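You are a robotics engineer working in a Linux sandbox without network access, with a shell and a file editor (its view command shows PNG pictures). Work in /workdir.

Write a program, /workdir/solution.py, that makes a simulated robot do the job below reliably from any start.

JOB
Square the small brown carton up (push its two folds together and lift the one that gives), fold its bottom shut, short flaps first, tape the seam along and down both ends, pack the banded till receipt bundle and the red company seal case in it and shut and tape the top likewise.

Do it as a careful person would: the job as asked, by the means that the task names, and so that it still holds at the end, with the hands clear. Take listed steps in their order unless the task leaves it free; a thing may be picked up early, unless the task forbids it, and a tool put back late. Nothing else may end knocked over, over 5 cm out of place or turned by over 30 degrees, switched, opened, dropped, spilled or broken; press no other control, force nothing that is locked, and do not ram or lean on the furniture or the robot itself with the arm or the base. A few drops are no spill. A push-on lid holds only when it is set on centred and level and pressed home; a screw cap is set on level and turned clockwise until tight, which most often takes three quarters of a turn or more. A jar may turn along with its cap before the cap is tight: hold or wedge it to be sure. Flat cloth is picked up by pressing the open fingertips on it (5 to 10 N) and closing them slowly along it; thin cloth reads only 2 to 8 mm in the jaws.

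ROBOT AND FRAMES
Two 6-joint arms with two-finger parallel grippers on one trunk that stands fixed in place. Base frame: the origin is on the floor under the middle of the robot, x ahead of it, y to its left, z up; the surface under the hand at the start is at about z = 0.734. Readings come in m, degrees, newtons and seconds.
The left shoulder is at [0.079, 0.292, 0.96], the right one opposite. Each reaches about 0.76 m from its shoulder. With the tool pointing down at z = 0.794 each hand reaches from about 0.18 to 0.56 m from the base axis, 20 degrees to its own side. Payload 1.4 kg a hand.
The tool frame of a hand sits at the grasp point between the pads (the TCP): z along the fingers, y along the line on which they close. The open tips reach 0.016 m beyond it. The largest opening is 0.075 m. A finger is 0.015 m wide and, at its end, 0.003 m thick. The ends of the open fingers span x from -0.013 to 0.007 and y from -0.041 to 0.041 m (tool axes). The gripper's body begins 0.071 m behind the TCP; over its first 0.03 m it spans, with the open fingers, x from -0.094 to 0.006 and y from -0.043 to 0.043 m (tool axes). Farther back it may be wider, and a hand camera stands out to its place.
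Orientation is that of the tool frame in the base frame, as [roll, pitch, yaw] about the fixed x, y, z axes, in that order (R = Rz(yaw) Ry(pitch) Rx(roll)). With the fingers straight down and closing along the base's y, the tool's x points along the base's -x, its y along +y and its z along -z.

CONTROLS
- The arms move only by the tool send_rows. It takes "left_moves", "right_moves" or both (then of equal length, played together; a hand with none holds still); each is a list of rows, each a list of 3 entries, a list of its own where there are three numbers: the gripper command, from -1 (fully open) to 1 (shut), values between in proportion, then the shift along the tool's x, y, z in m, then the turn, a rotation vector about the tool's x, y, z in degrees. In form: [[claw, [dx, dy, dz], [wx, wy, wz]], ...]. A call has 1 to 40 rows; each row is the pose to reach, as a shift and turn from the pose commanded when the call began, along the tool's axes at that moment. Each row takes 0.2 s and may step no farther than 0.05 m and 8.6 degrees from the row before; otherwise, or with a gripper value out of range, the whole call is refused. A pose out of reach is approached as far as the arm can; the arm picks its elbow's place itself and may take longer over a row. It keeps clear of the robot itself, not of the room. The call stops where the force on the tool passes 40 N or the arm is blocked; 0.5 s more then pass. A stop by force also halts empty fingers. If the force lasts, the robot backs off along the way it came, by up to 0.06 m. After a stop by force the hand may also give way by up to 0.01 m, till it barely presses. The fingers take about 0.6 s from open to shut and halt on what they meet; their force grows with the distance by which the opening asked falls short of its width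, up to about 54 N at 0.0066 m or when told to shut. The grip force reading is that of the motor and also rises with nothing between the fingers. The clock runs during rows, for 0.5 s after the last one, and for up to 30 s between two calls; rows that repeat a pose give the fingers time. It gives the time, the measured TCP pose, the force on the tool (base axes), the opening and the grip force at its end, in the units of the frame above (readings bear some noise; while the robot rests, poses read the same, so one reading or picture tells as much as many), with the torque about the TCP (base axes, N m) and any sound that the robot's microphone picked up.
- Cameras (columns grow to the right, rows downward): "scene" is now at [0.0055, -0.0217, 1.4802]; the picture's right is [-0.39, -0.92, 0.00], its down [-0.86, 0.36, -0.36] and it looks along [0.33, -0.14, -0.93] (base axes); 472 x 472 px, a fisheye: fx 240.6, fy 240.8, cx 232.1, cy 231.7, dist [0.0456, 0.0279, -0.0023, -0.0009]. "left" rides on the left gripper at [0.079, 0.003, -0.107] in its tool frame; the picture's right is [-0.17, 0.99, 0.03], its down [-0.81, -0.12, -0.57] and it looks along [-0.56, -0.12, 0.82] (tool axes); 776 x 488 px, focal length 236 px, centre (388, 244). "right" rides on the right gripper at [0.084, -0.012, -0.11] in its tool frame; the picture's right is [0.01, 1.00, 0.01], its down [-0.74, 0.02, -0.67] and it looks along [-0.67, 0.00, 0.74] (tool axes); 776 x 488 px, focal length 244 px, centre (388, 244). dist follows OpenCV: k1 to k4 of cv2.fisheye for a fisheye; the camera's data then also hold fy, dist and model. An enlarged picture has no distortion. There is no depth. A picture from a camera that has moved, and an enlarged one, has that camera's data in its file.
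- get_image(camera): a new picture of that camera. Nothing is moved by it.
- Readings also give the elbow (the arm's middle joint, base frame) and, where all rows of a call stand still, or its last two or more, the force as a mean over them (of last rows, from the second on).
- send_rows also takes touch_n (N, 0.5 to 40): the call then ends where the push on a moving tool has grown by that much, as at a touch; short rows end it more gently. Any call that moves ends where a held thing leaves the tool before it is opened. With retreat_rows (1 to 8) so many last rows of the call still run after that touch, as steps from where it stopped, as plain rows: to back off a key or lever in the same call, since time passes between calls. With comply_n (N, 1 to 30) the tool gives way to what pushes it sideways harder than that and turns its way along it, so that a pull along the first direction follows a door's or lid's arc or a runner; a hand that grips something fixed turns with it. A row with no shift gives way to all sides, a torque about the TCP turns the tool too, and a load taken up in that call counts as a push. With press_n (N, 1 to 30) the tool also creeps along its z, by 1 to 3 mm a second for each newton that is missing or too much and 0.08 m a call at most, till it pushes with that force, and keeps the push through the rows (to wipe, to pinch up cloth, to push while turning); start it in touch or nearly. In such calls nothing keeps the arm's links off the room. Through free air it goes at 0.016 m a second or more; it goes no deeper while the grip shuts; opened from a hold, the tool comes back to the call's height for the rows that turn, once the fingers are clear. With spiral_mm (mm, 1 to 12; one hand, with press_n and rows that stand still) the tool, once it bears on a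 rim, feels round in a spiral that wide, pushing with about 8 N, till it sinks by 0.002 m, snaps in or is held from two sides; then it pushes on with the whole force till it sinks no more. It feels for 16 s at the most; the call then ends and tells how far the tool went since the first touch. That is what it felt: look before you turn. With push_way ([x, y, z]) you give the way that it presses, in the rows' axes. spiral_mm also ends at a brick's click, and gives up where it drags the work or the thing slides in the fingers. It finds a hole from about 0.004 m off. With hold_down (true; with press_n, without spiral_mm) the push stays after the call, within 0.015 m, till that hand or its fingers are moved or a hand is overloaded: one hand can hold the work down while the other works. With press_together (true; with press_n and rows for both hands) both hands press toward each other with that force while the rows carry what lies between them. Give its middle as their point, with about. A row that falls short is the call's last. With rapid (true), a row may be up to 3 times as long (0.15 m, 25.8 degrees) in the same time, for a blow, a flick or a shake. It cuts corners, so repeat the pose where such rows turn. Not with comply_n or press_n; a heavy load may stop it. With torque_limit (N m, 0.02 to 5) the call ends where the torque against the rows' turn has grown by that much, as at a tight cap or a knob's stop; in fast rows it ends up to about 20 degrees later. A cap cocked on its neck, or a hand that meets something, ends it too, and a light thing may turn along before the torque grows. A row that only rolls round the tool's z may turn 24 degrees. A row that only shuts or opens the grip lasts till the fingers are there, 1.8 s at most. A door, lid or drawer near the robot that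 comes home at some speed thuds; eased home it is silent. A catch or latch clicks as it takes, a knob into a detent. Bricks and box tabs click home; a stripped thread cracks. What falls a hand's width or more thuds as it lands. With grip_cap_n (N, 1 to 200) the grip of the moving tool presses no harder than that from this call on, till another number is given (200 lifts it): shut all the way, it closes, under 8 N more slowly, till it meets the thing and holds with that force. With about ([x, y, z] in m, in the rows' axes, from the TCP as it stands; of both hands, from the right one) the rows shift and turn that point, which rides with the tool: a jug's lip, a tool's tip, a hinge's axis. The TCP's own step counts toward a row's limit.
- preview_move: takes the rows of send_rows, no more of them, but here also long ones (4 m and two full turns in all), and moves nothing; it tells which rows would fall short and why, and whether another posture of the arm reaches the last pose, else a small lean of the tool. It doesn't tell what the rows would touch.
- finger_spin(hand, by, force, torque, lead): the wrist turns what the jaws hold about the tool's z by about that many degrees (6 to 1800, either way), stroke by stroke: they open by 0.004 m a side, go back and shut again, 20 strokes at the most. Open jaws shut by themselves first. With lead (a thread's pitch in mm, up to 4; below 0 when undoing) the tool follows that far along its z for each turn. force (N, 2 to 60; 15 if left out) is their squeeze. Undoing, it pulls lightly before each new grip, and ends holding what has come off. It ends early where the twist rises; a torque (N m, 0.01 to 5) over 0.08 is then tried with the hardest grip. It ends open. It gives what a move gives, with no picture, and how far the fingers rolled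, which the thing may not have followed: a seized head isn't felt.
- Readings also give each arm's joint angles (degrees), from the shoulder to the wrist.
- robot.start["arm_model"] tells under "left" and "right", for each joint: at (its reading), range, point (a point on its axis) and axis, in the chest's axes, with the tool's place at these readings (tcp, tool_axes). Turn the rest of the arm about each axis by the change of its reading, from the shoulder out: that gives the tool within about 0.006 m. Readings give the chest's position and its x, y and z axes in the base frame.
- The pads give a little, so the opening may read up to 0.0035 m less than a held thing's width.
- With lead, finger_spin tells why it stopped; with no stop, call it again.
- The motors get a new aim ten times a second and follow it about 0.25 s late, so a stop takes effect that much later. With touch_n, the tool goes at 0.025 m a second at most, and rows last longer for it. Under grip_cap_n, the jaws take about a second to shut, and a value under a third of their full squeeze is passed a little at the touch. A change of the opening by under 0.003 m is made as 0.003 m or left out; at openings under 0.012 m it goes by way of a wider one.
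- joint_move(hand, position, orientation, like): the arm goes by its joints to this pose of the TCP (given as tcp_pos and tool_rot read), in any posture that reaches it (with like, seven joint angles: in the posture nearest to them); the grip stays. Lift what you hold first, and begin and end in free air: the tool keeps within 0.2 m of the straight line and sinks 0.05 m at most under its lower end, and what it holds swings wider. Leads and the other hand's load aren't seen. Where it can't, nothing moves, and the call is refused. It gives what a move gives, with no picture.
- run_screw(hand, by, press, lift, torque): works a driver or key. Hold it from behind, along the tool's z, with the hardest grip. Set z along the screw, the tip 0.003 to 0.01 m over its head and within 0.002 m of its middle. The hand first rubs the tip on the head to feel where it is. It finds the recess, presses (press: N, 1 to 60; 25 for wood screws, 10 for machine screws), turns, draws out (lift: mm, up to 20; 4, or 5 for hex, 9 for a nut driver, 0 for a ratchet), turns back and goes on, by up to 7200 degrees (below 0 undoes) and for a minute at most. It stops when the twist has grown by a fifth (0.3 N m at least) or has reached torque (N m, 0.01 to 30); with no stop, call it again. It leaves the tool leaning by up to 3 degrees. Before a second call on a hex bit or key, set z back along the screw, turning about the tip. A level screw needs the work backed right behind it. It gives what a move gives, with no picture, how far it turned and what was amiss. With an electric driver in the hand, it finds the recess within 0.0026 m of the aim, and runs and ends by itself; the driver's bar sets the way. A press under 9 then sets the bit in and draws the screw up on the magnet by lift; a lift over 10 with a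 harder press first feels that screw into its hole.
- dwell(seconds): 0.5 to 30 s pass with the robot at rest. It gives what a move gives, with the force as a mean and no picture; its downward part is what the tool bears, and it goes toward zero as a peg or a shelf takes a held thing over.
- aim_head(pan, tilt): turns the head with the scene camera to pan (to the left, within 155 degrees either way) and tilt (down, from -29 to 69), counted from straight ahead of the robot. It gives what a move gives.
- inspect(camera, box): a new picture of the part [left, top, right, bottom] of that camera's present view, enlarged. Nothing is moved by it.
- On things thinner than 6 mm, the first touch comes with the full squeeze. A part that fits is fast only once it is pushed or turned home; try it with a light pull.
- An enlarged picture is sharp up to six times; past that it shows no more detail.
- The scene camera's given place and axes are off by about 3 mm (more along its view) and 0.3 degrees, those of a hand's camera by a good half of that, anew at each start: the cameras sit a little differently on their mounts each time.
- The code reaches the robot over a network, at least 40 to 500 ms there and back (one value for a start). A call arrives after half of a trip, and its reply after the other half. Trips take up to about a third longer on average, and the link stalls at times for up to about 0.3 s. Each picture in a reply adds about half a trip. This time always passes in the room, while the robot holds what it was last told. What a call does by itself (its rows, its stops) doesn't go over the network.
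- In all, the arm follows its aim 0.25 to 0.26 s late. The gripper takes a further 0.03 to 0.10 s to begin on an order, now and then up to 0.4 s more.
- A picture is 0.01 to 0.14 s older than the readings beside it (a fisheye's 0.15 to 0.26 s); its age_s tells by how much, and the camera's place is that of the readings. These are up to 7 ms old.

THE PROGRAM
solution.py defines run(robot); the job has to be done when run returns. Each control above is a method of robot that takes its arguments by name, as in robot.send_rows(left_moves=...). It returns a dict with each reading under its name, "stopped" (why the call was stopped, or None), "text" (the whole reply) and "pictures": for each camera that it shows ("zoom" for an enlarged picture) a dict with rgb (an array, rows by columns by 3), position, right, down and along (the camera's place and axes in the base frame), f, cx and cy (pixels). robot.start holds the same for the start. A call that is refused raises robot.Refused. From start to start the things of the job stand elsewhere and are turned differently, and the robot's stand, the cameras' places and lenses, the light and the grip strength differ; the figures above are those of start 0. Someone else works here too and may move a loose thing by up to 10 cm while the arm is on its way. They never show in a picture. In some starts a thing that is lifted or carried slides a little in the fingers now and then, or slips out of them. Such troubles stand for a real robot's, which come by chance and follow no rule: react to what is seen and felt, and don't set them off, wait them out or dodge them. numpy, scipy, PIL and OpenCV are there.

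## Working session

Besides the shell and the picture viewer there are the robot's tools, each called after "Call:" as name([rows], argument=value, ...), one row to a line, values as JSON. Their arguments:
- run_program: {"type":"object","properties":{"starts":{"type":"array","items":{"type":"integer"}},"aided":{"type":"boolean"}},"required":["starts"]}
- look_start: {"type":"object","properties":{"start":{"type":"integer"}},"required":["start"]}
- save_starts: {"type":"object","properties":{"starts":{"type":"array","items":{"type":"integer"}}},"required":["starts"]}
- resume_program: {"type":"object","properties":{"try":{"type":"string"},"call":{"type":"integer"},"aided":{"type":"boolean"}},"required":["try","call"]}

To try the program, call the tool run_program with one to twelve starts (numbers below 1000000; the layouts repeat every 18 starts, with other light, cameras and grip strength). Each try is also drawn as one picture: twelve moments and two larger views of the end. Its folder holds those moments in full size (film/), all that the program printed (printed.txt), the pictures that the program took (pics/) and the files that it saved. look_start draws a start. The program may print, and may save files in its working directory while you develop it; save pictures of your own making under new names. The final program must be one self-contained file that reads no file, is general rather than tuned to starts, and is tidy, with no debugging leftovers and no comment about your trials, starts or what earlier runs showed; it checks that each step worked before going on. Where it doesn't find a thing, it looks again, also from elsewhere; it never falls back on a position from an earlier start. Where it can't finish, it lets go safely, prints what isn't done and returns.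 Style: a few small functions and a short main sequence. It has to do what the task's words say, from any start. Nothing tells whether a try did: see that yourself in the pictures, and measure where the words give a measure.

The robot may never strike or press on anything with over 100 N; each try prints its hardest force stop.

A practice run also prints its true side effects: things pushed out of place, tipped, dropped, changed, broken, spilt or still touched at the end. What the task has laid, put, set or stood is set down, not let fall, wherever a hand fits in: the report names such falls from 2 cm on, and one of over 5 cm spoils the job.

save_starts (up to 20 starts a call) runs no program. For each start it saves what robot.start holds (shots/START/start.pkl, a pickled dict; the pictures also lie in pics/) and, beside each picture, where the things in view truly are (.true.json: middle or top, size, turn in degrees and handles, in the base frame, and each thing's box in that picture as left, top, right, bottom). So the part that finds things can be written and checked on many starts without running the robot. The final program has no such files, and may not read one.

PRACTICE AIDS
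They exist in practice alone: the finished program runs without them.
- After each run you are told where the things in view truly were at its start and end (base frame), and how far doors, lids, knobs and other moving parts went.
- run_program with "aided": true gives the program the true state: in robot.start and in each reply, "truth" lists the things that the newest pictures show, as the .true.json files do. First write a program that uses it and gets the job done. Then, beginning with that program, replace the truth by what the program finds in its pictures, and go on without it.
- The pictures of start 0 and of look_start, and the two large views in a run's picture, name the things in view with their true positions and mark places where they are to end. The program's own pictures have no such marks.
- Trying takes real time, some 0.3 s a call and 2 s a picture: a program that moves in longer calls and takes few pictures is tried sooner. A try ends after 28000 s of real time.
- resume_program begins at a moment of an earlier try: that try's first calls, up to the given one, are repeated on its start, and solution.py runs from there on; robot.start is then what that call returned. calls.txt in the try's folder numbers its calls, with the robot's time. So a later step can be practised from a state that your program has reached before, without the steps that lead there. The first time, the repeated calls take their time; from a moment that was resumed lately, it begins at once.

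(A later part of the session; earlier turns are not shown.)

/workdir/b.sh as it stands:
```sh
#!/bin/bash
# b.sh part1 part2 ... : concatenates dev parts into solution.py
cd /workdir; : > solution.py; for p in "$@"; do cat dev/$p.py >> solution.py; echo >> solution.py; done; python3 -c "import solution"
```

```bash
cd /workdir && cat dev/geo.py
```

```text
"""Erects a flat carton, tapes its bottom, packs two things into it and tapes its top."""
from collections import namedtuple
from itertools import combinations, product

import cv2
import numpy as np
from scipy.spatial.transform import Rotation

X, Y, Z = np.eye(3)
SIDES = ('left', 'right')
WIDE, TIP = 0.075, 0.016


class Trouble(Exception):
    """A step has not worked."""


# ---------------------------------------------------------------- poses

def unit(v):
    return np.asarray(v, float) / np.linalg.norm(v)


def rot(axis, deg):
    return cv2.Rodrigues(unit(axis) * np.radians(deg))[0]


def rotvec(R):
    return np.degrees(Rotation.from_matrix(R).as_rotvec())


def pose(p=(0, 0, 0), R=np.eye(3)):
    T = np.eye(4)
    T[:3, :3], T[:3, 3] = R, p
    return T


def nudge(d):
    """The pose of a shift in mm and a turn in degrees."""
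    return pose(np.divide(d[:3], 1000), cv2.Rodrigues(np.radians(d[3:]))[0])


def axes(z, x):
    z = unit(z)
    x = unit(x - z * np.dot(x, z))
    return np.column_stack([x, np.cross(z, x), z])


def inv(T):
    return pose(-T[:3, :3].T @ T[:3, 3], T[:3, :3].T)


def at(T, p):
    return np.asarray(p, float) @ T[:3, :3].T + T[:3, 3]


def shifted(T, d):
    return pose(T[:3, 3] + d, T[:3, :3])


def blend(A, B, t):
    turn = np.radians(rotvec(A[:3, :3].T @ B[:3, :3]))
    return pose(A[:3, 3] + t * (B[:3, 3] - A[:3, 3]), A[:3, :3] @ cv2.Rodrigues(t * turn)[0])


def gap(A, B):
    return np.linalg.norm(A[:3, 3] - B[:3, 3]), np.linalg.norm(rotvec(A[:3, :3].T @ B[:3, :3]))


def hand(point, away, pitch=0, lean=0):
    """The fingertips on a point, the camera opposite to `away`: pitched toward that way, then leaned about it."""
    R = rot(away, lean) @ rot(np.cross(away, Z), pitch) @ axes(-Z, -away)
    return pose(point - R[:, 2] * TIP, R)


# ---------------------------------------------------------------- arms

BASE = {'left': np.array([0.06, 0.3, 0.96]), 'right': np.array([0.06, -0.3, 0.96])}
LIMITS = np.array([[-148, 148], [-88, 118], [2, 175], [-88, 88], [-88, 88], [-118, 118]], float)
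UPPER, FORE, BEND, WRIST, HAND = 0.264, 0.2523, 13.76, 0.074, np.array([0.0445, 0, 0.166])
STIFFNESS = np.array([80, 80, 80, 10, 10, 10])
LAG, SAG, PLAY = np.array([0.62, 1.37, 0.98, 0.7, 1.0, 0.75]), np.array([0, 0.15, 0.15, 0.25, 0, 0]), 0.19
PARKED = {'left': np.array([60, -10, 100, 80, 0, 0.]), 'right': np.array([-70, -10, 100, 80, 0, 0.])}


def joints(side, T):
    """Joint angles (pan, shoulder, elbow, pitch, yaw, roll) and the stretch, 1 at the end of the reach."""
    R = T[:3, :3]
    w = T[:3, 3] - R @ HAND - BASE[side]
    pan = np.arctan2(w[1], w[0])
    out, across = np.array([np.cos(pan), np.sin(pan), 0]), np.array([-np.sin(pan), np.cos(pan), 0])
    pitch, yaw = np.arctan2(R[:, 2] @ out, R[2, 2]) % (2 * np.pi), np.arcsin(np.clip(R[:, 2] @ across, -1, 1))
    unrolled = out * np.cos(pitch) - Z * np.sin(pitch)
    roll = np.arctan2(-unrolled @ R[:, 1], unrolled @ R[:, 0])
    r, h = w @ out - 0.02 - WRIST * np.sin(pitch), w[2] - WRIST * np.cos(pitch)
    elbow = np.arccos(np.clip((r * r + h * h - UPPER ** 2 - FORE ** 2) / (2 * UPPER * FORE), -1, 1))
    shoulder = np.arctan2(r, h) - np.arctan2(FORE * np.sin(elbow), UPPER + FORE * np.cos(elbow))
    q = np.degrees([pan, shoulder, elbow, pitch - shoulder - elbow, yaw, roll]) + [0, 0, BEND, -BEND, 0, 0]
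    return q, np.hypot(r, h) / (UPPER + FORE)


def tool(side, q):
    """The pose of the tool at these joint angles."""
    slopes = np.radians([q[1], q[1] + q[2] - BEND, q[1] + q[2] + q[3]])
    lengths, pan = np.array([UPPER, FORE, WRIST]), rot(Z, q[0])
    R = pan @ rot(Y, q[1] + q[2] + q[3]) @ rot(X, -q[4]) @ rot(Z, q[5])
    return pose(BASE[side] + pan @ [0.02 + lengths @ np.sin(slopes), 0, lengths @ np.cos(slopes)] + R @ HAND, R)


def margin(side, T):
    """Degrees left to the nearest joint limit, or their like to the robot's own body; below 0 out of reach."""
    q, stretch = joints(side, T)
    x, _, z = at(T, [[0, 0, 0], [0.084, 0, -0.122], -HAND]).T
    body = (np.hypot(np.maximum(x - 0.14, 0), np.maximum(z - 0.9, 0)) - [0.05, 0.06, 0.11]).min()
    return min((q - LIMITS[:, 0]).min(), (LIMITS[:, 1] - q).min(), (0.99 - stretch) * 400, body * 400)


def levers(side, q, point):
    """How a point of the tool moves with each joint, in metres a radian."""
    return (np.array([at(tool(side, q + d), point) for d in np.eye(6)]) - at(tool(side, q), point)) / np.radians(1)


def loaded(side, T, force, point=(0, 0, TIP)):
    """The pose to ask for, so that the soft arm stands at T while this point of the tool pushes with the force."""
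    q, stretch = joints(side, T)
    return tool(side, q + np.degrees(levers(side, q, point) @ force / STIFFNESS)) if stretch < 1 else T


def ease(side, way):
    return min(margin(side, T) for T in way)


def easiest(side, ways):
    """The first of the ways that lies well within reach, else the best."""
    tried = []
    for way in ways:
        tried.append((ease(side, way), way))
        if tried[-1][0] > 10:
            break
    return max(tried, key=lambda t: t[0])[1]


class Rig:
    """Both arms. Poses are true ones: the joints' errors and their friction are made up for."""

    def __init__(self, robot):
        self.robot, self.last, self.heard = robot, robot.dwell(seconds=0.5), ''
        self.error = {s: np.zeros(9) for s in SIDES}
        self.lead = {s: np.zeros(6) for s in SIDES}
        self.jaws = {s: WIDE for s in SIDES}
        self.sent, self.goal = {}, {}
        for side in SIDES:
            self.restart(side)

    def reading(self, side):
        R = Rotation.from_euler('xyz', self.last[side + '_tool_rot'], degrees=True).as_matrix()
        return pose(self.last[side + '_tcp_pos'], R)

    def angles(self, side):
        """The joint angles with the gears' play, which the hand's weight or the last move has taken up."""
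        q = joints(side, self.reading(side))[0]
        wrist = np.tanh(levers(side, q, [-0.035, 0, -0.105])[3:, 2] / 0.012)
        return q - PLAY * np.r_[self.lead[side][0] / LAG[0], 0, 0, wrist]

    def where(self, side, angles=None):
        angles = self.angles(side) if angles is None else angles
        return shifted(tool(side, angles + self.error[side][:6]), self.error[side][6:])

    def opening(self, side):
        return self.last[side + '_opening']

    def restart(self, side):
        """Makes the commanded pose a known one."""
        self.sent[side] = self.reading(side)
        try:
            self.last = self.robot.joint_move(hand=side, position=self.last[side + '_tcp_pos'],
                                              orientation=self.last[side + '_tool_rot'])
        except self.robot.Refused:
            pass
        self.goal[side], self.lead[side] = self.where(side), np.zeros(6)

    def row(self, side, T):
        old, new = (joints(side, shifted(U, -self.error[side][6:]))[0] for U in (self.goal[side], T))
        self.goal[side], self.lead[side] = T, np.clip(self.lead[side] + 3 * (new - old), -LAG, LAG)
        return tool(side, np.clip(new - self.error[side][:6] + self.lead[side] - SAG, *(LIMITS + [0.5, -0.5]).T))

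    def send(self, aims):
        steps = {s: [inv(self.sent[s]) @ aim[s] for aim in aims] for s in aims[0]}
        rows = {s + '_moves': [[1 - 2 * self.jaws[s] / WIDE, D[:3, 3].tolist(), rotvec(D[:3, :3]).tolist()]
                               for D in steps[s]] for s in steps}
        self.last = self.robot.send_rows(**rows)
        self.sent.update(aims[-1])
        lines = self.last['text'].split('\n')
        self.heard += ' '.join(line for line in lines if line.startswith('heard'))
        trouble = self.last['stopped'] or next((line for line in lines if 'short by' in line), None)
        if trouble:
            for side in steps:
                self.restart(side)
            raise Trouble(trouble)

    def move(self, left=None, right=None, speed=0.15, spin=30):
        """Takes one hand or both through poses; lists of equal length are played together."""
        ways = {s: list(np.reshape(w, (-1, 4, 4))) for s, w in zip(SIDES, (left, right)) if w is not None}
        if min(ease(s, w) for s, w in ways.items()) < -6:
            raise Trouble('a place is out of reach')
        ways = {s: [self.goal[s], *w, w[-1]] for s, w in ways.items()}
        aims = [{s: self.sent[s] for s in ways}]
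        for i in range(min(map(len, ways.values())) - 1):
            count = int(np.max([np.divide(gap(*w[i:i + 2]), (speed / 5, spin / 5)) for w in ways.values()])) + 1
            for t in np.arange(1, count + 1) / count:
                old, new = aims[-1], {s: self.row(s, blend(*w[i:i + 2], t)) for s, w in ways.items()}
                parts = int(np.max([np.divide(gap(old[s], new[s]), (0.049, 8.4)) for s in ways])) + 1
                aims += [{s: blend(old[s], new[s], (k + 1) / parts) for s in ways} for k in range(parts)]
        for first in range(1, len(aims), 40):
            self.send(aims[first:first + 40])

    def swing(self, left=None, right=None):
        """Takes one hand or both to a pose by the joints."""
        ends = {s: (joints(s, self.goal[s])[0], joints(s, T)[0]) for s, T in zip(SIDES, (left, right)) if T is not None}
        self.move(**{s: [tool(s, q) for q in np.linspace(*ends[s], 9)[1:]] for s in ends}, speed=0.22, spin=40)

    def grip(self, **widths):
        """Sets the jaws. Letting a thing go may end the call early, so it is then sent again."""
        self.jaws.update(widths)
        for _ in range(2):
            try:
                return self.send([{s: self.sent[s] for s in widths}] * 3)
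            except Trouble:
                pass

    def park(self, *sides):
        self.swing(**{s: tool(s, PARKED[s]) for s in sides or SIDES})
```

```bash
cd /workdir && cat dev/eye.py dev/dbg2.py tools/cal.py
```

```text
# ---------------------------------------------------------------- shapes

LONG, SHORT, CARD, FLAP, TOP = 0.21, 0.15, 0.0037, 0.0765, 0.053
FRONT, RIGHT, BACK, LEFT = range(4)
HINGES, INWARD = (0.0505, 0.0468, 0.0505, 0.0468), (-1, -1, 1, 1)
ROLLER = np.array([0.1415, -0.051, 0.029])

# The middle of a thing, the height that it rests on and its turn. A carton stands at tip 0 and lies at tip 90;
# skew is the angle between its walls; the rest are the angles of its upper (or near) flaps and of the others.
Carton = namedtuple('Carton', 'x y z yaw tip skew front right back left under', defaults=(90, 2, 0, 0, 0, 0, 0))
Item = namedtuple('Item', 'x y z yaw length width height')
Gun = namedtuple('Gun', 'x y z yaw')


def ground(thing):
    return pose(thing[:3], rot(Z, thing.yaw))


def between(a, b, t):
    return type(a)(*np.add(a, t * np.subtract(b, a)))


def block(corner, *edges):
    return corner + np.array(list(product((0, 1), repeat=3))) @ np.array(edges)


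def middle(carton):
    """The pose of the carton's middle: x runs along its seams, z toward its upper flaps."""
    tip, skew, under = np.radians([carton.tip, carton.skew, carton.under])
    height = (CARD + SHORT / 2 * np.sin(skew)) * abs(np.sin(tip)) + (TOP + 0.074 * np.cos(under)) * np.cos(tip)
    return ground(carton) @ pose(Z * height, rot(X, carton.tip))


def hinge(carton, flap):
    """The pose of the middle of a flap's crease, with x along it."""
    R, sign = rot(Z, carton.skew), INWARD[flap]
    wall = pose(-X * sign * LONG / 2, R) if flap % 2 else pose(R[:, 0] * sign * SHORT / 2)
    return middle(carton) @ wall @ pose([0, sign * CARD / 2, HINGES[flap]])


def carton_shape(carton):
    pieces = []
    for flap, (width, half, angle) in enumerate(zip((LONG, SHORT) * 2, HINGES, carton[6:10])):
        T, panel = hinge(carton, flap), block([-0.5, -CARD / 2, 0], X, Y * CARD, Z)
        pieces.append(at(T, panel * [width + 0.003, 1, -2 * half]))
        for drop, turn in ((0, angle), (2 * half, 180 - carton.under)):
            pieces.append(at(T @ pose(-Z * drop, rot(X, INWARD[flap] * turn)), panel * [width - 0.004, 1, FLAP]))
    return pieces


def shape(thing):
    """The corners of the convex pieces that make up a thing."""
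    if isinstance(thing, Carton):
        return carton_shape(thing)
    if isinstance(thing, Item):
        return [at(ground(thing), block([-0.5, -0.5, 0], X, Y, Z) * thing[4:])]
    roll = [[0.036 + 0.054 * np.cos(a), 0.008 + 0.054 * np.sin(a), z]
            for a in np.radians(range(0, 360, 15)) for z in (0.005, 0.053)]
    handle = block([-0.1535, -0.029, 0.016], X * 0.12, Y * 0.022, Z * 0.026)
    return [at(ground(thing), roll), at(ground(thing), handle)]


# ---------------------------------------------------------------- pictures

CELL = 0.004
GRID = np.stack(np.meshgrid(np.arange(0.0, 0.95, CELL), np.arange(-0.95, 0.65, CELL), indexing='ij'), -1)


def camera_pose(picture):
    return pose(picture['position'], np.column_stack([picture[k] for k in ('right', 'down', 'along')]))


def project(picture, points):
    x, y, z = np.moveaxis(at(inv(picture['pose']), points), -1, 0)
    scale = 1 / np.maximum(z, 0.01)
    if picture.get('model') == 'fisheye':
        angle = np.arctan2(np.hypot(x, y), z)
        scale = angle * np.polyval([*picture['dist'][::-1], 1], angle ** 2) / (np.hypot(x, y) + 1e-9)
    return np.stack([picture['cx'] - 0.5 + picture['f'] * scale * x,
                     picture['cy'] - 0.5 + picture.get('fy', picture['f']) * scale * y], -1)


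def sample(image, pixels):
    return cv2.remap(image, pixels.astype(np.float32), None, cv2.INTER_LINEAR)


def white_of(picture):
    pixels = picture['rgb'].reshape(-1, 3)
    least = pixels.min(1)
    return np.median(pixels[least >= np.percentile(least, 95)], 0)


def tints(picture):
    """Per pixel: how much redder than green, how much greener than blue, how bright."""
    rgb = cv2.GaussianBlur((picture['rgb'] / picture['white']).astype(np.float32), (0, 0), 0.7)
    r, g, b = np.moveaxis(np.log(rgb + 0.04), -1, 0)
    return r - g, g - b, rgb.mean(-1)


def all_of(*tests):
    return np.clip(0.5 + np.min(tests, 0) / 0.16, 0, 1)


def brown(picture):
    red, yellow, _ = tints(picture)
    return all_of(red + 0.05, yellow - 0.15, yellow - red + 0.1)


def green(picture):
    red, yellow, _ = tints(picture)
    return all_of(-red - 0.08, yellow + 0.05)


def fiery(picture):
    return all_of(tints(picture)[0] - 0.27)


def pale(picture):
    red, yellow, light = tints(picture)
    return all_of(0.22 - red, 0.3 - yellow, light - 0.4, np.maximum(red + 0.1, light - 0.7))


def deep_red(picture):
    red = tints(picture)[0]
    return all_of((red - np.median(np.append(red[red > 0.5], 0.5)) - 0.3) / 2)


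def silhouette(size, pixel_sets):
    mask = np.zeros(size[:2], np.uint8)
    for pixels in pixel_sets:
        cv2.fillConvexPoly(mask, cv2.convexHull(np.round(pixels).astype(np.int32)), 1)
    return mask


def from_above(picture, image, level):
    return sample(image, project(picture, np.dstack([GRID, np.full(GRID.shape[:2], level)])))


def cells(points):
    return (points[..., :2] - GRID[0, 0])[..., ::-1] / CELL


def shadows(picture, thing):
    """The cells of the table that the corners of a thing hide from the camera."""
    eye = picture['pose'][:3, 3]
    return [cells(eye + (p - eye) * (thing.z - eye[2]) / (p[:, 2:] - eye[2])) for p in shape(thing)]


def search(picture, colour, guess, turns):
    """The thing, moved and turned to where on the table it covers its colour best."""
    seen, height, found = from_above(picture, colour(picture), guess.z), picture['pose'][2, 3], []
    seen *= cv2.dilate(table_top(picture, guess.z)[0], np.ones((41, 41)))
    for turn in turns:
        thing = guess._replace(yaw=guess.yaw + turn)
        pieces = shadows(picture, thing)
        corner = np.vstack(pieces).min(0) - 5
        mask = silhouette((np.vstack(pieces).max(0) - corner + 6).astype(int)[::-1], [p - corner for p in pieces])
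        pattern = (2.0 * mask - cv2.dilate(mask, np.ones((9, 9)))).astype(np.float32)
        _, score, _, spot = cv2.minMaxLoc(cv2.matchTemplate(seen, pattern, cv2.TM_CCORR))
        dy, dx = (spot - corner) * CELL * (height - np.vstack(shape(thing))[:, 2].mean()) / (height - thing.z)
        found.append((score / mask.sum(), thing._replace(x=thing.x + dx, y=thing.y + dy)))
    return max(found)[1]


def table_top(picture, level):
    """The cells of the whole table top, and those where it is bare."""
    bare = cv2.morphologyEx(np.uint8(from_above(picture, green(picture), level) > 0.5), cv2.MORPH_OPEN, np.ones((3, 3)))
    parts = cv2.connectedComponents(bare)[1]
    sizes = np.bincount(parts[parts > 0], minlength=1)
    large = np.argwhere(sizes[parts] > sizes.max() / 5)
    if not len(large):
        raise Trouble('the table is not in view')
    return silhouette(bare.shape, [large[:, ::-1]]), bare


def outline(picture, pieces):
    """Points on the rim of the shape as it is seen: weights of its corners, and outward normals."""
    pixels = [project(picture, piece) for piece in pieces]
    mask, corners, first = silhouette(picture['rgb'].shape, pixels), np.vstack(pixels), 0
    pick, weights, normals = np.eye(len(corners)), [], []
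    for piece in pixels:
        ring = first + cv2.convexHull(piece.astype(np.float32), returnPoints=False)[:, 0]
        first += len(piece)
        for a, b in zip(ring, np.roll(ring, -1)):
            edge = corners[b] - corners[a]
            count = min(int(np.hypot(*edge) / 6 + 0.3), 100)
            weights += [pick[a] + (pick[b] - pick[a]) * (k + 0.5) / count for k in range(count)]
            normals += [unit(edge[::-1] * [1, -1] + 1e-9)] * count
    weights, normals = np.array(weights), np.array(normals)
    outer = sample(1 - mask, (weights @ corners + 2 * normals)[None])[0] > 0
    return weights[outer], normals[outer]


def edges(picture, seen, pieces, reach):
    """Where the colour ends, near each point of the shape's rim that shows such an end."""
    weights, normals = outline(picture, pieces)
    points, steps = project(picture, weights @ np.vstack(pieces)), np.arange(-reach - 4, reach + 5)
    profile = sample(seen, points[:, None] + normals[:, None] * steps[:, None])
    last = np.clip(np.cumsum(profile - 0.5, 1).argmax(1), 3, len(steps) - 5)
    near = np.take_along_axis(profile, last[:, None] + np.arange(-3, 5), 1)
    clear = near[:, :3].mean(1) - near[:, -3:].mean(1) > 0.4
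    offsets = steps[last] - 1.5 + near[:, 2:6].sum(1)
    return weights[clear], normals[clear], (points + normals * offsets[:, None])[clear], len(points)


def refine(scene, colour, guess, spread, reaches, more=lambda views: []):
    """Fits numbers, within about their spread of the guess, till the rim of the pieces lies on that of the colour
    in all views; scene(numbers) gives the views and the pieces. Also gives the share of the rim that then does."""
    def errors(x):
        views, pieces = scene(x)
        return np.concatenate([*(((project(view, weights @ np.vstack(pieces)) - targets) * normals).sum(1)
                                 for view, (weights, normals, targets, _) in zip(views, found)), more(views)])

    x, seen = np.array(guess, float), [colour(view) for view in scene(guess)[0]]
    free = np.flatnonzero(spread)
    steps = np.diag(spread)[free]
    for reach in reaches:
        views, pieces = scene(x)
        found = [edges(view, s, pieces, reach) for view, s in zip(views, seen)]
        miss, change = errors(x), np.zeros(len(free))
        slope = np.array([errors(x + step / 100) - miss for step in steps]) * 100
        for _ in range(10):
            trust = slope * 0.1 / (1 + ((miss + change @ slope) * 5 / reach) ** 2)
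            change = -np.linalg.solve(trust @ slope.T + np.eye(len(free)), trust @ miss + (x - guess)[free] / steps.sum(1))
        x += change @ steps
    return x, (abs(errors(x)[:sum(len(f[0]) for f in found)]) < 3).sum() / max(1, sum(f[3] for f in found))


def like_spots(pictures):
    """Spots that two pictures show alike: the numbers of the two pictures, and the ray to the spot in each."""
    marks = [cv2.SIFT_create(1500).detectAndCompute(p['rgb'], None) for p in pictures]
    rays = [[unit([k.pt[0] + 0.25 - p['cx'], k.pt[1] + 0.25 - p['cy'], p['f']]) for k in keys]
            for p, (keys, _) in zip(pictures, marks)]
    spots = [((i, j), (rays[i][best.queryIdx], rays[j][best.trainIdx]))
             for i, j in combinations(range(len(pictures)), 2)
             for best, second in cv2.BFMatcher().knnMatch(marks[i][1], marks[j][1], k=2)
             if best.distance < 0.7 * second.distance]
    pairs, rays = map(np.array, zip(*spots))
    off_the_hand = np.linalg.norm(rays[:, 0] - rays[:, 1], axis=1) > 0.02
    return pairs[off_the_hand], rays[off_the_hand]


def ray_misses(views, pairs, rays):
    """By how much the two rays to each spot miss each other, in thirds of a pixel."""
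    poses = np.array([view['pose'] for view in views])[pairs]
    rays = np.einsum('nkij,nkj->nki', poses[..., :3, :3], rays)
    normals = np.cross(poses[:, :1, :3, 3] - poses[:, 1:, :3, 3], rays)
    return 720 * (normals[:, 0] * rays[:, 1]).sum(1) / np.linalg.norm(normals, axis=(1, 2))


class Eye:
    """The three cameras, with their poses corrected."""

    def __init__(self, rig):
        self.rig, self.robot = rig, rig.robot
        self.robot.aim_head(pan=-15, tilt=60)
        rig.last = self.robot.dwell(seconds=1)
        self.wide = {name: self.robot.get_image(camera=name)['pictures'][name] for name in ('scene', *SIDES)}
        self.mount = {s: inv(rig.reading(s)) @ camera_pose(self.wide[s]) for s in SIDES}
        self.white = {name: white_of(picture) for name, picture in self.wide.items()}
        self.error = {name: np.zeros(6) for name in self.wide}

    def corrected(self, picture):
        name = picture['name']
        T = self.rig.where(name, picture['angles']) @ self.mount[name] if name in SIDES else camera_pose(picture)
        error = nudge(self.error[name])
        T = T @ error if name in SIDES else pose(T[:3, 3]) @ error @ pose(R=T[:3, :3])
        return dict(picture, pose=T, white=self.white[name])

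    def picture(self, name='scene'):
        self.rig.last = self.robot.dwell(seconds=0.5)
        picture = self.robot.get_image(camera=name)['pictures'][name]
        return self.corrected(dict(picture, name=name, angles=name in SIDES and self.rig.angles(name)))

    def zoom(self, thing):
        wide = self.wide['scene']
        pixels = project(dict(wide, pose=camera_pose(wide)), np.vstack(shape(thing)))
        half = max(np.ptp(pixels, axis=0).max() * 0.56 + 8, 45)
        centre = np.clip((pixels.min(0) + pixels.max(0)) / 2, half, len(wide['rgb']) - 1 - half)
        reply = self.robot.inspect(camera='scene', box=[int(v) for v in (*(centre - half), *(centre + half))])
        return self.corrected(dict(reply['pictures']['zoom'], name='scene'))

    def balance(self, pictures, carton):
        """Sets each camera's white by the colour of the card."""
        for name in self.white:
            card = [p['rgb'][silhouette(p['rgb'].shape, [project(p, q) for q in shape(carton)]) > 0]
                    for p in pictures if p['name'] == name]
            self.white[name] = np.median(np.vstack(card), 0) / [0.88, 0.76, 0.53]

    def outlooks(self, side, carton, count=8):
        """Postures, as unlike as may be, from which a hand's camera sees the flat carton."""
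        choices, corners = [], np.vstack(shape(carton))
        for ahead, aside, roll, distance in product((-0.2, 0.15, 0.5, 1), (-1.5, -1, -0.5, 0, 0.5, 1),
                                                    range(60, 301, 30), (0.26, 0.31, 0.38)):
            R = axes([ahead, aside, -1], rot(Z, roll) @ X)
            view = R @ unit([-0.45, 0, 1])
            T = pose(carton[:3] - view * distance - R @ self.mount[side][:3, 3], R)
            pixels = project(dict(self.wide[side], pose=T @ self.mount[side]), corners)
            if view[2] < -0.5 and (pixels > 0).all(1).mean() > 0.85 and margin(side, T) > 10 and T[2, 3] > carton.z + 0.12:
                choices.append(joints(side, T)[0])
        chosen = [PARKED[side]]
        while len(chosen) <= min(count, len(choices)):
            chosen.append(max(choices, key=lambda q: np.linalg.norm(q - np.array(chosen), axis=1).min()))
        return [tool(side, q) for q in sorted(chosen[1:], key=lambda q: q[5])]

    def calibrate(self, pictures, carton):
        """Finds the errors of the arms and cameras, and the table's height, from pictures of the flat carton."""
        def scene(x):
            self.rig.error.update(left=x[4:13], right=x[13:22])
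            self.error.update(left=x[22:28], right=x[28:34], scene=x[34:40])
            return [self.corrected(p) for p in pictures], shape(Carton(*x[:4]))

        self.balance(pictures, carton)
        spots, arm = like_spots(pictures), [3] * 6 + [0.008, 0.005, 0.004]
        spread = np.r_[0.02, 0.02, 0.012, 5, arm, arm, np.repeat([1.2, 0.12, 1.2, 0.12, 2.5, 0.25], 3)]
        x, share = refine(scene, brown, np.r_[carton[:4], np.zeros(36)], spread, (70, 50, 30, 14, 8, 5),
                          lambda views: ray_misses(views, *spots))
        scene(x)
        return Carton(*x[:4]), share
import pickle,time
np.set_printoptions(precision=4, suppress=True, linewidth=200)
TRUTH={}
class Spy:
    def __init__(s,r): s.r=r; s.start=r.start; s.Refused=r.Refused; s.note(r.start)
    def note(s,r):
        for t in r.get('truth',[]): TRUTH[t['name'].replace('small brown carton','c').strip()]=t
        s.fresh={t['name'].replace('small brown carton','c').strip():t for t in r.get('truth',[])}
        return r
    def __getattr__(s,n): return lambda **k: s.note(getattr(s.r,n)(**k))
def errs(g,sides=SIDES):
    return ' '.join('%s e%s F%s'%(s[0],np.round((g.where(s)[:3,3]-g.goal[s][:3,3])*1000).astype(int),np.round(g.last[s+'_force']).astype(int)) for s in sides)
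def brief(robot):
    o=[]; T=robot.fresh
    for n,t in sorted(T.items()):
        if 'wall' in n and n!=max(k for k in T if 'wall' in k): continue
        if 'now' in t and 'flap' in n and abs(t['now'])<3: continue
        if 'now' in t: o.append('%s=%.0f' % (''.join(w[0] for w in n.split()[1:]).upper(), t['now']))
        elif n=='c': o.append('%s y%s t%s' % (t['centre'], t['yaw'], t.get('tilt')))
    return ' '.join(o)
def rig12(robot):
    g=Rig(robot); g.zero={'left':np.array([-.4,2,-3.8,4.8,2.1,3.1]),'right':np.array([-1.8,.8,-.4,1.4,2.8,-3.6])}
    for s in SIDES:
        g.jaws[s]=min(max(g.opening(s),0),WIDE) if g.last[s+'_grip_force']<3 else 0
        g.restart(s)
    return g
import sys,pickle,glob,time; sys.path+=['.']
from solution import *
def loadD(f):
    D=pickle.load(open(f,'rb')); e=Eye.__new__(Eye); e.rig=g=Rig.__new__(Rig); g.error={s:np.zeros(9) for s in SIDES}; g.lead={}
    e.wide,e.mount=D['wide'],D['mount']; e.white={n:white_of(p) for n,p in e.wide.items()}; e.error={n:np.zeros(6) for n in e.wide}; prev=dict(PARKED)
    if len(D['pics'])>25: D['pics']=D['pics'][::2]
    for p in D['pics']:
        s=p['name']
        if s in SIDES and 'angles' not in p:
            T=camera_pose(p)@inv(e.mount[s]); q=joints(s,T)[0]; g.lead[s]=p.get('dir',np.sign(q-prev[s]))*LAG; prev[s]=q; g.reading=lambda s:T; p['angles']=g.angles(s)
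    return D,e
def draw(p,pieces,colour=None,reach=6):
    im=p['rgb'].copy()
    if colour is not None:
        s=colour(p); im=(im*(.55+.45*s[...,None])).astype(np.uint8)
        for t in edges(p,s,pieces,reach)[2]: cv2.circle(im,tuple(np.round(t).astype(int)),1,(0,255,255),-1)
    w,n=outline(p,pieces)
    for t in project(p,w@np.vstack(pieces)): cv2.circle(im,tuple(np.round(t).astype(int)),1,(255,0,255),-1)
    return im
def mont(ims,cols,h=320,out='/tmp/m.png'):
    ims=[cv2.resize(i,(h,h),interpolation=cv2.INTER_AREA) for i in ims]; ims+=[ims[0]*0]*(-len(ims)%cols)
    cv2.imwrite(out,np.vstack([np.hstack(ims[i:i+cols]) for i in range(0,len(ims),cols)])[:,:,::-1])
if __name__=='__main__':
  np.set_printoptions(precision=1)
  for f in sys.argv[1:]:
    D,e=loadD(f); t=time.time(); c,sh=e.calibrate([e.corrected(p) for p in D['pics']],Carton(*D['place0'][:4])); T=D['truth']['c']; true=np.r_[np.array(T['centre'])+rot(Z,T['yaw'])@X*.075-Z*.002,T['yaw']]
    print(f[5:16],(c[:4]-true)*[1000,1000,1000,1],*[e.rig.error[s]*([1]*6+[1000]*3) for s in SIDES],'%.2f %.0fs'%(sh,time.time()-t))
```

```bash
cd /workdir && cat dev/e19.py dev/e7.py dev/e8.py
```

```text
def pad(side,p,n,tilt,op,F=(0,0,0),beta=0):
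    """outer finger's pad edge at p, pushing along n"""
    w=np.cross(Z,n); w=w*np.sign(w@X)
    R=rot(np.cross(Z,w),-beta)@rot(np.cross(n,Z),tilt)@axes(-Z,-w)
    return loaded(side,pose(p-R[:,2]*.016+R[:,1]*np.sign(R[:,1]@n)*op/2,R),F,p)
def run(robot):
    g=rig12(robot); C=pose([.396,0,.736],rot(Z,-90)); u,v=C[:3,0],C[:3,1]; mid=at(C,[.075,0,0])
    if hasattr(robot,'aim_head'): g.aim(mid)
    for (lt,lo),(rt,ro) in [((52,0),(52,0)),((52,0),(52,.003)),((52,0),(52,.007)),((45,0),(52,.005))]:
        L=lambda o,h=0,F=0,N=0: pad('left',at(C,[-.107-o,0,.002+h]),u,lt,lo,u*F-Z*N)
        R=lambda o,h=0,F=0,N=0: pad('right',at(C,[.257+o+ro*.6,0,.002+h]),-u,rt,ro,-u*F-Z*N)
        g.swing(L(.015,.03),R(.015,.03),grips=dict(left=claw(lo),right=claw(ro)))
        g.move([L(.015),L(.015,N=2),L(0,N=2)],[R(.015),R(.015,N=2),R(0,N=2)],speed=.05); print((lt,lo),(rt,ro),errs(g),g.opening('right')); 
        for F,h in ((6,0),(8,.03),(11,.03),(14,.03),(17,.03),(20,.03)):
            g.move(L(0,0,F,2),R(0,h,F,2 if h==0 else F*.1),speed=.04); t=truth(g.last).get('c',{})
            print('  ',F,h,wall(g.last),t.get('tilt'),*[(at(inv(C)@g.where(s),[0,sg*o/2,.016])*1000).round() for s,o,sg in (('left',lo,1),('right',ro,-1))],g.force('right').round(),g.opening('right'))
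            if F==8 and hasattr(robot,'inspect'):
                for s in SIDES: robot.inspect(camera=s,box=[360,170,450,260])
            if (wall(g.last) or 0)>5: break
        g.move([L(0,F=6),L(0),L(.015),L(.015,.03)],[R(0,.01,F=6),R(0,.003),R(.015),R(.015,.03)],speed=.05)
        t=truth(g.last).get('c')
        if t: C=pose([*t['centre'][:2],.736],rot(Z,t['yaw'])); u,v=C[:3,0],C[:3,1]; print('free',wall(g.last))
z0=0.736
def HP(t,back=0,up=0,beta=50,c0=np.array([.412,.023]),c1=np.array([.38,-.06]),y0=-85,y1=-90,sg=1,al=45):
    u=rot(Z,y0+(y1-y0)*t)@X; v=np.cross(Z,u); R=rot(-u,90*t); a=np.radians(90*t)
    c=np.array([*(c0+(c1-c0)*t),z0+0.079*np.cos(a)+0.126*np.sin(a)+up])
    b=np.radians(beta); d=v*np.cos(b)-u*np.sin(b)
    F=rot(-u,al*(1-t))
    return pose(c+R@(-v*(0.108+back)+Z*0.077),R@F@axes(d,sg*np.cross(d,Z)))
def run(robot):
    g=rig12(robot); c=[.38,0,.85]
    g.move(grips=dict(right=claw(.06)))
    g.swing(right=HP(0,0.04,0.1))
    g.move(right=[HP(0,0.04),HP(0)],speed=0.08); look(g,c)
    g.move(grips=dict(right=SHUT),rest=3); print(errs(g),g.opening('right')); look(g,c)
    for a,b in ((0,.33),(.33,.66),(.66,1)):
        g.move(right=[HP(t,0,0.0) for t in np.linspace(a,b,5)],speed=0.08); print(errs(g)); look(g,c)
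    g.move(right=HP(1,0,0.04),speed=0.04); look(g,c)
    g.move(right=HP(1,0,0),speed=0.04); look(g,c)
    g.move(grips=dict(right=claw(.03)),rest=3)
    g.move(right=HP(1,0.06),speed=0.06); look(g,c)
z0=0.736
def lean(p,n,d,tilt,op=0):
    t=np.radians(tilt); z=n*np.sin(t)+d*np.cos(t); x=np.cross(n,d)
    return tip(p+(n*np.cos(t)-d*np.sin(t))*op/2,z,x*np.sign(x@np.cross(Y,d)))
def run(robot):
    g=rig12(robot); c1=np.array([.388,-.03,.863]); u=-Y
    def both(seq,**k):
        return g.move([h[0] for h in seq],[h[1] for h in seq],**k)
    def flap(a,op=0,r=0.055,up=0):
        t=np.interp(a,[0,140],[25,22]); a=np.radians(a)
        return [lean(c1+Z*(up+0.047+r*np.cos(a))-sg*u*(0.107-r*np.sin(a)),sg*u,-Z,t,op) for sg in (1,-1)]
    def sq(th,up=0):
        return [pose(c1+Z*(0.11+up)-sg*u*0.107,rot(Z,th-90)@rot(Y,-22)@axes(-Z,-X)) for sg in (1,-1)]
    g.move(grips=dict(left=claw(.04),right=claw(.04)))
    g.move(right=shifted(g.goal['right'],[-.03,-.03,.03]),left=shifted(g.goal['left'],[0,0,.18])); g.swing(*sq(72,0.06)); print(errs(g)); brief(g.last); both([sq(72)]); g.move(grips=dict(left=SHUT,right=SHUT),rest=3); look(g,c1)
    for th in (90,140,90):
        both([sq(th)]); print(th,errs(g)); brief(g.last)
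    g.move(grips=dict(left=claw(.03),right=claw(.03)),rest=3); look(g,c1)
    if abs(wall(g.seen)-90)>8: return
    op=.03
    both([flap(a,op) for a in np.linspace(-5,30,5)],speed=0.05); print(errs(g)); look(g,c1)
    both([flap(a,op) for a in np.linspace(30,60,5)],speed=0.05); print(errs(g)); look(g,c1)
    a0=60
    for a1 in (90,120,140):
        both([flap(a,op) for a in np.linspace(a0,a1,12)],speed=0.06); print(a1,errs(g)); look(g,c1)
        a0=a1-70
        both([flap(a,op) for a in np.linspace(a1,a0,8)],speed=0.08); look(g,c1)
```

```bash
cd /workdir && cat dev/e10.py dev/e12.py dev/gunlib.py dev/e13.py dev/e16.py dev/e18.py
```

```text
z0=0.736
def lean(side,p,n,tilt,op=0,pitch=12,sg=None):
    t=np.radians(tilt); z=n*np.sin(t)-Z*np.cos(t); y=n*np.cos(t)+Z*np.sin(t); x=np.cross(n,Z)
    x=x*(sg or np.sign(-x@X)); Rs=[axes(z,x)@rot(Y,-k) for k in range(pitch,60,2)]
    return easiest(side,[pose(p+y*op/2-R[:,2]*.016,R) for R in Rs])
c1=np.array([.39,-.05,.863]); u=rot(Z,-45)@X; v=np.cross(Z,u)
def sq(c,yaw):
    return [pose(c+Z*0.11-sg*rot(Z,yaw)@X*0.107,rot(Z,yaw+90)@rot(Y,-22)@axes(-Z,-X)) for sg in (1,-1)]
def flap(a,n,half,h,r=0.055,op=.03,up=0,off=0,F=0,tilt=24):
    a=np.radians(a); w=np.cross(n,Z); w=w*np.sign(-w@X)
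    return [loaded(s,lean(s,c1+w*off+Z*(up+h+r*np.cos(a))-sg*n*(half-r*np.sin(a)),sg*n,tilt,op),F*(sg*n*np.cos(a)-Z*np.sin(a))) for s,sg in zip(SIDES,(1,-1))]
def run(robot):
    g=rig12(robot)
    def both(seq,**k):
        return g.move([h[0] for h in seq],[h[1] for h in seq],**k)
    c1[:2]=[.383,-.049]
    def step(seq,**k):
        both(seq,**k); print(errs(g)); rec(g); look(g,c1)
    S=lambda a,**k: flap(a,u,.107-np.interp(a,[90,170],[0,.006]),.047,r=np.interp(a,[50,150],[.06,.035]),tilt=np.interp(a,[90,160],[20,0]),op=0,**k)
    g.move(grips=dict(left=SHUT,right=SHUT))
    for a1 in (135,135,150,165,180):
        both([S(a,F=3) for a in np.linspace(70,a1,8)],speed=0.05); print(a1,errs(g)); look(g,c1)
        both([S(a) for a in np.linspace(a1,55,8)],speed=0.08); brief(g.last)
        if truth(g.last)['c right bottom flap']['now']>92: break
    look(g,c1)
z0=0.736
def on_flap(hinge,n,w,a,b,op=0,r=.053,beta=25):
    k=np.cross(Z,n); A,B=rot(k,a),rot(k,b)
    R=B@rot(np.cross(Z,w),-beta)@axes(-Z,-w)
    return pose(hinge+A@Z*r-R[:,2]*.016+B@n*op/2,R)
PARK={s:links(s,np.array([sg*50,0,100,75,0,0.]))[1] for s,sg in zip(SIDES,(1,-1))}
def run(robot):
    g=rig12(robot); c=np.array([.385,-.043,.863])
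    g.move(*[shifted(g.goal[s],Z*.05) for s in SIDES]); g.swing(right=PARK['right'],speed=.25,spin=40)
    for sg,a0 in ((1,-12),(-1,0)):
        look(g,c); B=true_box(g,pose(c,rot(Z,-42))); u,v=B[:3,0],B[:3,1]
        H=lambda *a,**k: on_flap(at(B,[-.01,sg*.075,.050]),-sg*v,u,*a,**k)
        g.move(left=[shifted(H(a0,a0),Z*.05)],grips=dict(left=claw(.05)))
        g.move(left=H(a0,a0),speed=.08)
        g.move(grips=dict(left=SHUT),rest=2); print(errs(g,['left']),g.opening('left'))
        for a in ([0,5,10,15,20,25,30,38,46,30,15,0,10,20,30,46,20] if sg>0 else [20,46,20]):
            g.move(left=H(a,a),spin=20); T=truth(g.last).get('c back bottom flap',{})
            print(a,T.get('now'),'%.2f'%(np.array(g.last['left_torque'])@u),end=' | ')
        print()
        g.move(grips=dict(left=claw(.03))); g.move(left=[H(20,20,r=.11),H(0,0,r=.12)])
    look(g,c); B=true_box(g,pose(c,rot(Z,-42))); u,v=B[:3,0],B[:3,1]
    def L(a,F=0,up=0):
        b=np.radians(a); r=np.interp(a,[30,90],[.06,.05]); o=[]
        for s,sg in zip(SIDES,(1,-1)):
            T=shifted(on_flap(at(B,[0,sg*.077,.053]),-sg*v,u,a,-np.interp(a,[20,90],[45,35]),r=r,beta=30 if sg>0 else 0),Z*up)
            o.append(loaded(s,T,F*(-sg*v*np.cos(b)-Z*np.sin(b)),at(T,[0,0,.016])))
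        return o
    def both(seq,**k):
        g.move([h[0] for h in seq],[h[1] for h in seq],**k); print(errs(g)); look(g,c)
    g.swing(*L(-10,up=.05),grips=dict(left=SHUT,right=SHUT))
    both([L(-10)]); both([L(15),L(30,3),L(45,4)],speed=.05); both([L(60,4),L(75,4),L(90,6)],speed=.05)
    both([L(60),L(30),L(10,up=.05)]);g.swing(right=PARK['right'],speed=.25,spin=40)
    B=true_box(g,pose(c,rot(Z,-42))); u,v=B[:3,0],B[:3,1]
    P=on_flap(at(B,[-.06,0,.054]),v,u,0,0,r=0,beta=30)
    g.move(left=shifted(P,Z*.08),grips=dict(left=OPEN))
    g.move(left=loaded('left',P,-Z*10),speed=.05); print(errs(g,['left'])); look(g,c)
z0=0.736; GUNINFO=False
ROLLER=np.array([.1415,-.051,.029])
def hold(beta,flip,x=-.05):
    b=np.radians(beta); z=-Z*np.cos(b)+X*np.sin(b)
    return pose(np.array([x,-.018,.028]),axes(z,flip*X))
def gun(p,t,th):
    a=np.radians(th); return pose(p,axes(np.cross(Z,t),-t*np.cos(a)-Z*np.sin(a)))@pose(-ROLLER)
def on_flap(hinge,n,w,a,b,op=0,r=.053,beta=25):
    k=np.cross(Z,n); A,B=rot(k,a),rot(k,b)
    R=B@rot(np.cross(Z,w),-beta)@axes(-Z,-w)
    return pose(hinge+A@Z*r-R[:,2]*.016+B@n*op/2,R)
z0=0.736; GUNINFO=True
ROLLER=np.array([.1415,-.051,.029])
def hold(beta,flip,x=-.05):
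    b=np.radians(beta); z=-Z*np.cos(b)+X*np.sin(b)
    return pose(np.array([x,-.018,.028]),axes(z,flip*X))
def gun(p,t,th):
    a=np.radians(th); return pose(p,axes(np.cross(Z,t),-t*np.cos(a)-Z*np.sin(a)))@pose(-ROLLER)
def run(robot):
    g=rig12(robot); c=np.array([.385,-.043,.863]); G=pose([.381,-.451,z0],rot(Z,17)); R=['right']
    B=pose([.383,-.038,.863],rot(Z,-43)); u,v=B[:3,0],B[:3,1]
    g.move(left=loaded('left',g.goal['left'],-Z*4),grips=dict(left=OPEN))
    H=hold(0,-1,-.07)
    g.swing(right=shifted(G@H,Z*.08),grips=dict(right=claw(.06)),speed=.25,spin=40)
    g.move(right=G@H,speed=.08); g.move(grips=dict(right=SHUT),rest=2); print(errs(g,R),g.opening('right')); look(g,G[:3,3])
    g.move(right=[shifted(turned(G@H,G[:3,3],Z,a),Z*.003) for a in np.linspace(0,55,8)]); print(errs(g,R))
    G=turned(G,G[:3,3],Z,55)
    g.move(grips=dict(right=claw(.06))); g.move(right=shifted(G@H,Z*.08)); look(g,G[:3,3])
    if hasattr(g,'seen'):
        t=truth(g.seen)['red tape gun']; G=pose([*t['centre'][:2],z0],rot(Z,t['yaw']))
    H=hold(25,1)
    g.swing(right=shifted(G@H,Z*.08),spin=40)
    g.move(right=G@H,speed=.08); g.move(grips=dict(right=SHUT),rest=2); print(errs(g,R),g.opening('right')); look(g,G[:3,3])
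    g.move(right=shifted(G@H,Z*.12),speed=.08); print(errs(g,R),g.last['right_torque']); look(g,G[:3,3]+Z*.1)
    U=lambda s,d,th: gun(at(B,[s,0,.053+d]),-u,th)@H
    g.swing(right=U(.2,0,90)); print(errs(g,R),g.last['right_torque']); look(g,at(B,[.1,0,.1]))
    g.move(right=U(.15,-.04,90)); print(errs(g),g.last['right_torque']); look(g,at(B,[.1,0,.1]))
    print((g.where('right')@inv(H)@pose([0,0,.029]))[:3,3])
    if hasattr(g,'seen'): print(truth(g.seen)['red tape gun'])
def run(robot):
    g=rig12(robot); R=['right']; g.grip.update(left=OPEN,right=SHUT)
    B=pose([.383,-.038,.863],rot(Z,-43)); u,v=B[:3,0],B[:3,1]
    H=hold(25,1); g.load['right']=(3.7,at(inv(H),[.02,0,.025]))
    def U(s,d,th,fu=0,fz=0):
        p=at(B,[s,-.006,.053+d-.002]); return loaded('right',gun(p,-u,th)@H,u*fu+Z*fz,p)
    def step(seq,pic=False,speed=.03):
        g.move(right=seq,speed=speed,rest=2); G=inv(B)@g.where('right')@inv(H); T=truth(g.last); tr=''
        if 'red tape gun' in T:
            c=at(inv(B),T['red tape gun']['centre']); h=at(inv(B),T['red tape gun']['handles'][0]); x=unit(c-h); y=unit(np.cross(-Y,x))
            tr=((c+x*.1294-y*.0767)*1000-[0,0,53]).round()
        print(heard(g)[6:],(at(G,ROLLER)*1000-[0,0,53]).round(),tr,'th%.0f'%np.degrees(np.arctan2(-G[2,0],G[0,0])))
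        if pic: g.zoom(at(B,[0,0,.05]),.18) if hasattr(robot,'inspect') else 0
        return 'snap' in heard(g)
    P=on_flap(at(B,[-.06,0,.054]),v,u,0,0,r=0,beta=30)
    g.move(left=loaded('left',P,-Z*12),right=U(.145,-.05,92))
    step([U(.119,-.05,92),U(.119,-.05,92,-3)]); step([U(.119,-.012,92,-3)]); step([U(.122,-.008,92)],speed=.06); step([U(.122,.018,92),U(.105,.018,90)]); step([U(.105,.012,90,0,-4)])
    step([U(.06,.012,88,0,-4)],True)
    Q=on_flap(at(B,[-.05,.058,.054]),-v,u,0,-35,r=0,beta=35)
    g.move(left=[shifted(P,Z*.02),shifted(Q,Z*.03)],grips=dict(left=SHUT)); g.move(left=[Q,loaded('left',Q,-Z*10,at(Q,[0,0,.016]))],speed=.05)
    step([U(0,.012,75,0,-4),U(-.10,.012,50,0,-4)]); step([U(-.105,.018,48),U(-.128,.018,45),U(-.128,-.008,42)],speed=.06)
    for f in (.5,1,2,3): step([U(-.119,-.008,42,f)])
    for d in (-.02,-.035,-.05,-.06): step([U(-.119,d,42,3)],d<-.04)
    for th in range(48,90,6):
        if step([U(-.119,-.055,th,3)]): break
    step([U(-.13,-.05,60),U(-.13,.04,70),U(.17,.06,90)],True,.1); brief(g.last)
    g.move(left=[Q,shifted(Q,Z*.06)]); g.swing(left=links('left',np.array([50,0,100,75,0,0.]))[1])
    G=pose([.394,-.456,z0],rot(Z,71)); g.swing(right=shifted(G@H,Z*.1)); g.move(right=G@H,speed=.05); g.load['right']=None; g.move(right=G@H); g.move(grips=dict(right=claw(.06))); g.move(right=shifted(G@H,Z*.1)); look(g,G[:3,3])
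def run(robot):
    g=rig12(robot); c=np.array([.382,-.039,.863])
    def S(al=0,foot=.077,out=0,up=0,F=0,yaw=-43,pitch=None):
        o=[]; B=pose(c,rot(Z,yaw)); u,v=B[:3,0],B[:3,1]
        for s,sg in zip(SIDES,(-1,1)):
            p=at(B,[sg*(.107+out),foot,-.127+up])+rot(-u,al)@(-v*.132+Z*.16)
            R=rot(-u,min(al,50)*.6-30)@rot(v,sg*33)@axes(-Z,-v)
            T=pose(p-R[:,2]*.016-R[:,1]*np.sign(R[:,1]@u)*sg*.0375,R)
            o.append(loaded(s,T,-sg*u*F+Z*F*.12,p))
        return o
    def both(seq,**k):
        g.move([h[0] for h in seq],[h[1] for h in seq],**k); print(errs(g),heard(g)); look(g,c)
    g.swing(*S(out=.02,up=.06),grips=dict(left=OPEN,right=OPEN),spin=40)
    both([S(out=.02),S(),S(F=4)],speed=.05)
    both([S(a,np.interp(a,[0,50],[.077,-.06]),up=.012,F=4,yaw=-43-a*.8) for a in (0,12,25,38,50)],speed=.05)
    both([S(a,-.06,F=4,yaw=-83) for a in (50,60,70)],speed=.05)
    both([S(a,-.06,F=4,yaw=-83) for a in (80,90)],speed=.05)
    both([S(90,-.06,yaw=-83),S(90,-.06,out=.025,yaw=-83),S(90,-.06,out=.04,up=.04,yaw=-83)],speed=.05)
```

```bash
cd /workdir && sed -i 's|/ np.linalg.norm(normals, axis=(1, 2))$|/ (np.linalg.norm(normals, axis=(1, 2)) + 1e-9)|' dev/eye.py && ./b.sh geo eye dbg2 && python3 tools/cal.py runs/047_start*/D.pkl runs/048_start*/D.pkl; cat tools/layouts.py; cat dev/c2.py; ls shots shots/0 shots/0/*; nproc
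```

```text
047_start0/ [-2.5  1.7  1.2 -0.5] [ 1.   0.2  0.6 -0.8 -2.1  2.1 -2.9  1.3 -0.7] [ 0.1  0.4  0.2  1.3  0.5 -0.9  6.6  1.1  0.3] 0.85 7s
047_start12 [-4.6 -0.2 -0.2 -0.2] [-0.1  0.5  0.   2.4  0.4  3.2 10.2 -1.8 -1.2] [-1.2  1.   0.   1.8  2.7 -2.9  4.4 -0.3  3.3] 0.91 6s
047_start19 [ 1.2 -3.5 -2.1 -0. ] [-0.1  1.7 -2.5 -0.4  0.4  1.1 -9.2  0.6 -0.8] [-0.2  0.5 -0.1  1.   0.8 -4.   6.  -2.  -1.5] 0.90 8s
047_start2/ [-4.1 -1.8 -2.2  0.3] [ 0.8  1.2 -0.3 -0.4 -2.4 -0.1 -4.   1.5  1. ] [ 0.2  0.4  0.6  0.6 -2.1  0.7  5.3  2.4  0.6] 0.80 6s
048_start10 [-7.5 -0.7 -3.4  0.4] [ 0.3  1.6 -0.7  1.8 -1.2  0.7  0.7  1.2  1.4] [-0.5  0.7  0.8 -0.8  0.8 -1.9 -2.5  0.   2.5] 0.88 10s
048_start12 [ 0.7  1.2 -2.3 -0.1] [ 1.   1.2 -0.5  2.2  0.9  3.5  5.1 -7.1 -2.1] [-2.6  2.1 -0.5  2.1  2.6 -3.9  7.5 12.   4.6] 0.79 10s
import json,glob,numpy as np,cv2,sys
sys.path.insert(0,'tools'); from ortho import *
S=.0032
def things(s):
    T={}
    for f in glob.glob(f'shots/{s}/pics/*.true.json'):
        d=json.load(open(f))
        for t in (d if isinstance(d,list) else d.get('things',d)): T[t['name']]=t
    return T
def px(p): return np.stack([(0.55-p[...,1])/S,(0.95-p[...,0])/S],-1).astype(np.int32)
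def rect(c,yaw,x0,x1,y0,y1):
    a=np.radians(yaw); R=np.array([[np.cos(a),-np.sin(a)],[np.sin(a),np.cos(a)]])
    return np.array([[x0,y0],[x1,y0],[x1,y1],[x0,y1]])@R.T+c[:2]
if __name__=='__main__':
  ims=[]
  for s in range(18):
    o=ortho(load(f'shots/{s}/pics/000_scene.png'),0.73,s=S); T=things(s); o=(o*.75).astype(np.uint8)
    for x in (.2,.4,.6): cv2.line(o,(0,int((0.95-x)/S)),(500,int((0.95-x)/S)),(200,200,200),1)
    for y in (-0.3,0,0.3): cv2.line(o,(int((0.55-y)/S),0),(int((0.55-y)/S),400),(200,200,200),1)
    for n,t in T.items():
        if n=='small brown carton': r=rect(t['centre'],t['yaw'],-.105,.255,-.125,.125)
        elif 'foot_top_z' in t: a,b=np.array(t['size'][:2])/2; r=rect(t['centre'],t['yaw'],-a,a,-b,b)
        else: continue
        cv2.polylines(o,[px(r)],True,(255,255,0),1)
    cv2.putText(o,str(s),(5,25),0,0.9,(255,255,0),2); ims.append(o)
  ims+= [ims[0]*0]*2
  cv2.imwrite('/tmp/m.png',np.vstack([np.hstack(ims[i:i+4]) for i in range(0,20,4)])[:,:,::-1])
def run(robot):
    robot=Spy(robot); g=Rig(robot); g.park(); eye=Eye(g); D={}; rng=np.random.default_rng(0)
    D['over']=o=eye.picture(); sc,place=search(o,brown,flat_carton,[.4,-.1,.73,-90],range(-85,90,5))
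    P=[eye.zoom(np.vstack(flat_carton(place)))]
    for s in SIDES:
        for T in survey_poses(eye,s,place,10):
            d=rng.choice([-1,1],6); q=joints(s,T)[0]
            for sg in (1,-1):
                g.swing(**{s:tool(s,q-sg*d*4)}); g.swing(**{s:T}); P.append(dict(eye.picture(s),dir=d*sg,F=g.last[s+'_force'],M=g.last[s+'_torque'],q=g.last[s+'_joint angles'] if s+'_joint angles' in g.last else None))
        g.park(s)
    D['pics']=P; D['place0']=place; D['wide']=eye.wide; D['mount']=eye.mount
    for n,r in (('outgoing goods tray',.15),('red tape gun',.15),('banded till receipt bundle',.07),('red company seal case',.07)):
        if n in TRUTH: D[n]=eye.zoom(np.array(TRUTH[n]['centre'])+np.array([[r,r,0],[-r,-r,0],[r,-r,0],[-r,r,0]]))
    D['truth']=dict(TRUTH)
    pickle.dump(D,open('D.pkl','wb'))
shots/0/start.pkl

shots:
0
1
10
11
12
13
14
15
16
17
2
3
4
5
6
7
8
9

shots/0:
pics
start.pkl

shots/0/pics:
000_left.json
000_left.png
000_left.true.json
000_right.json
000_right.png
000_right.true.json
000_scene.json
000_scene.png
000_scene.true.json
2
```

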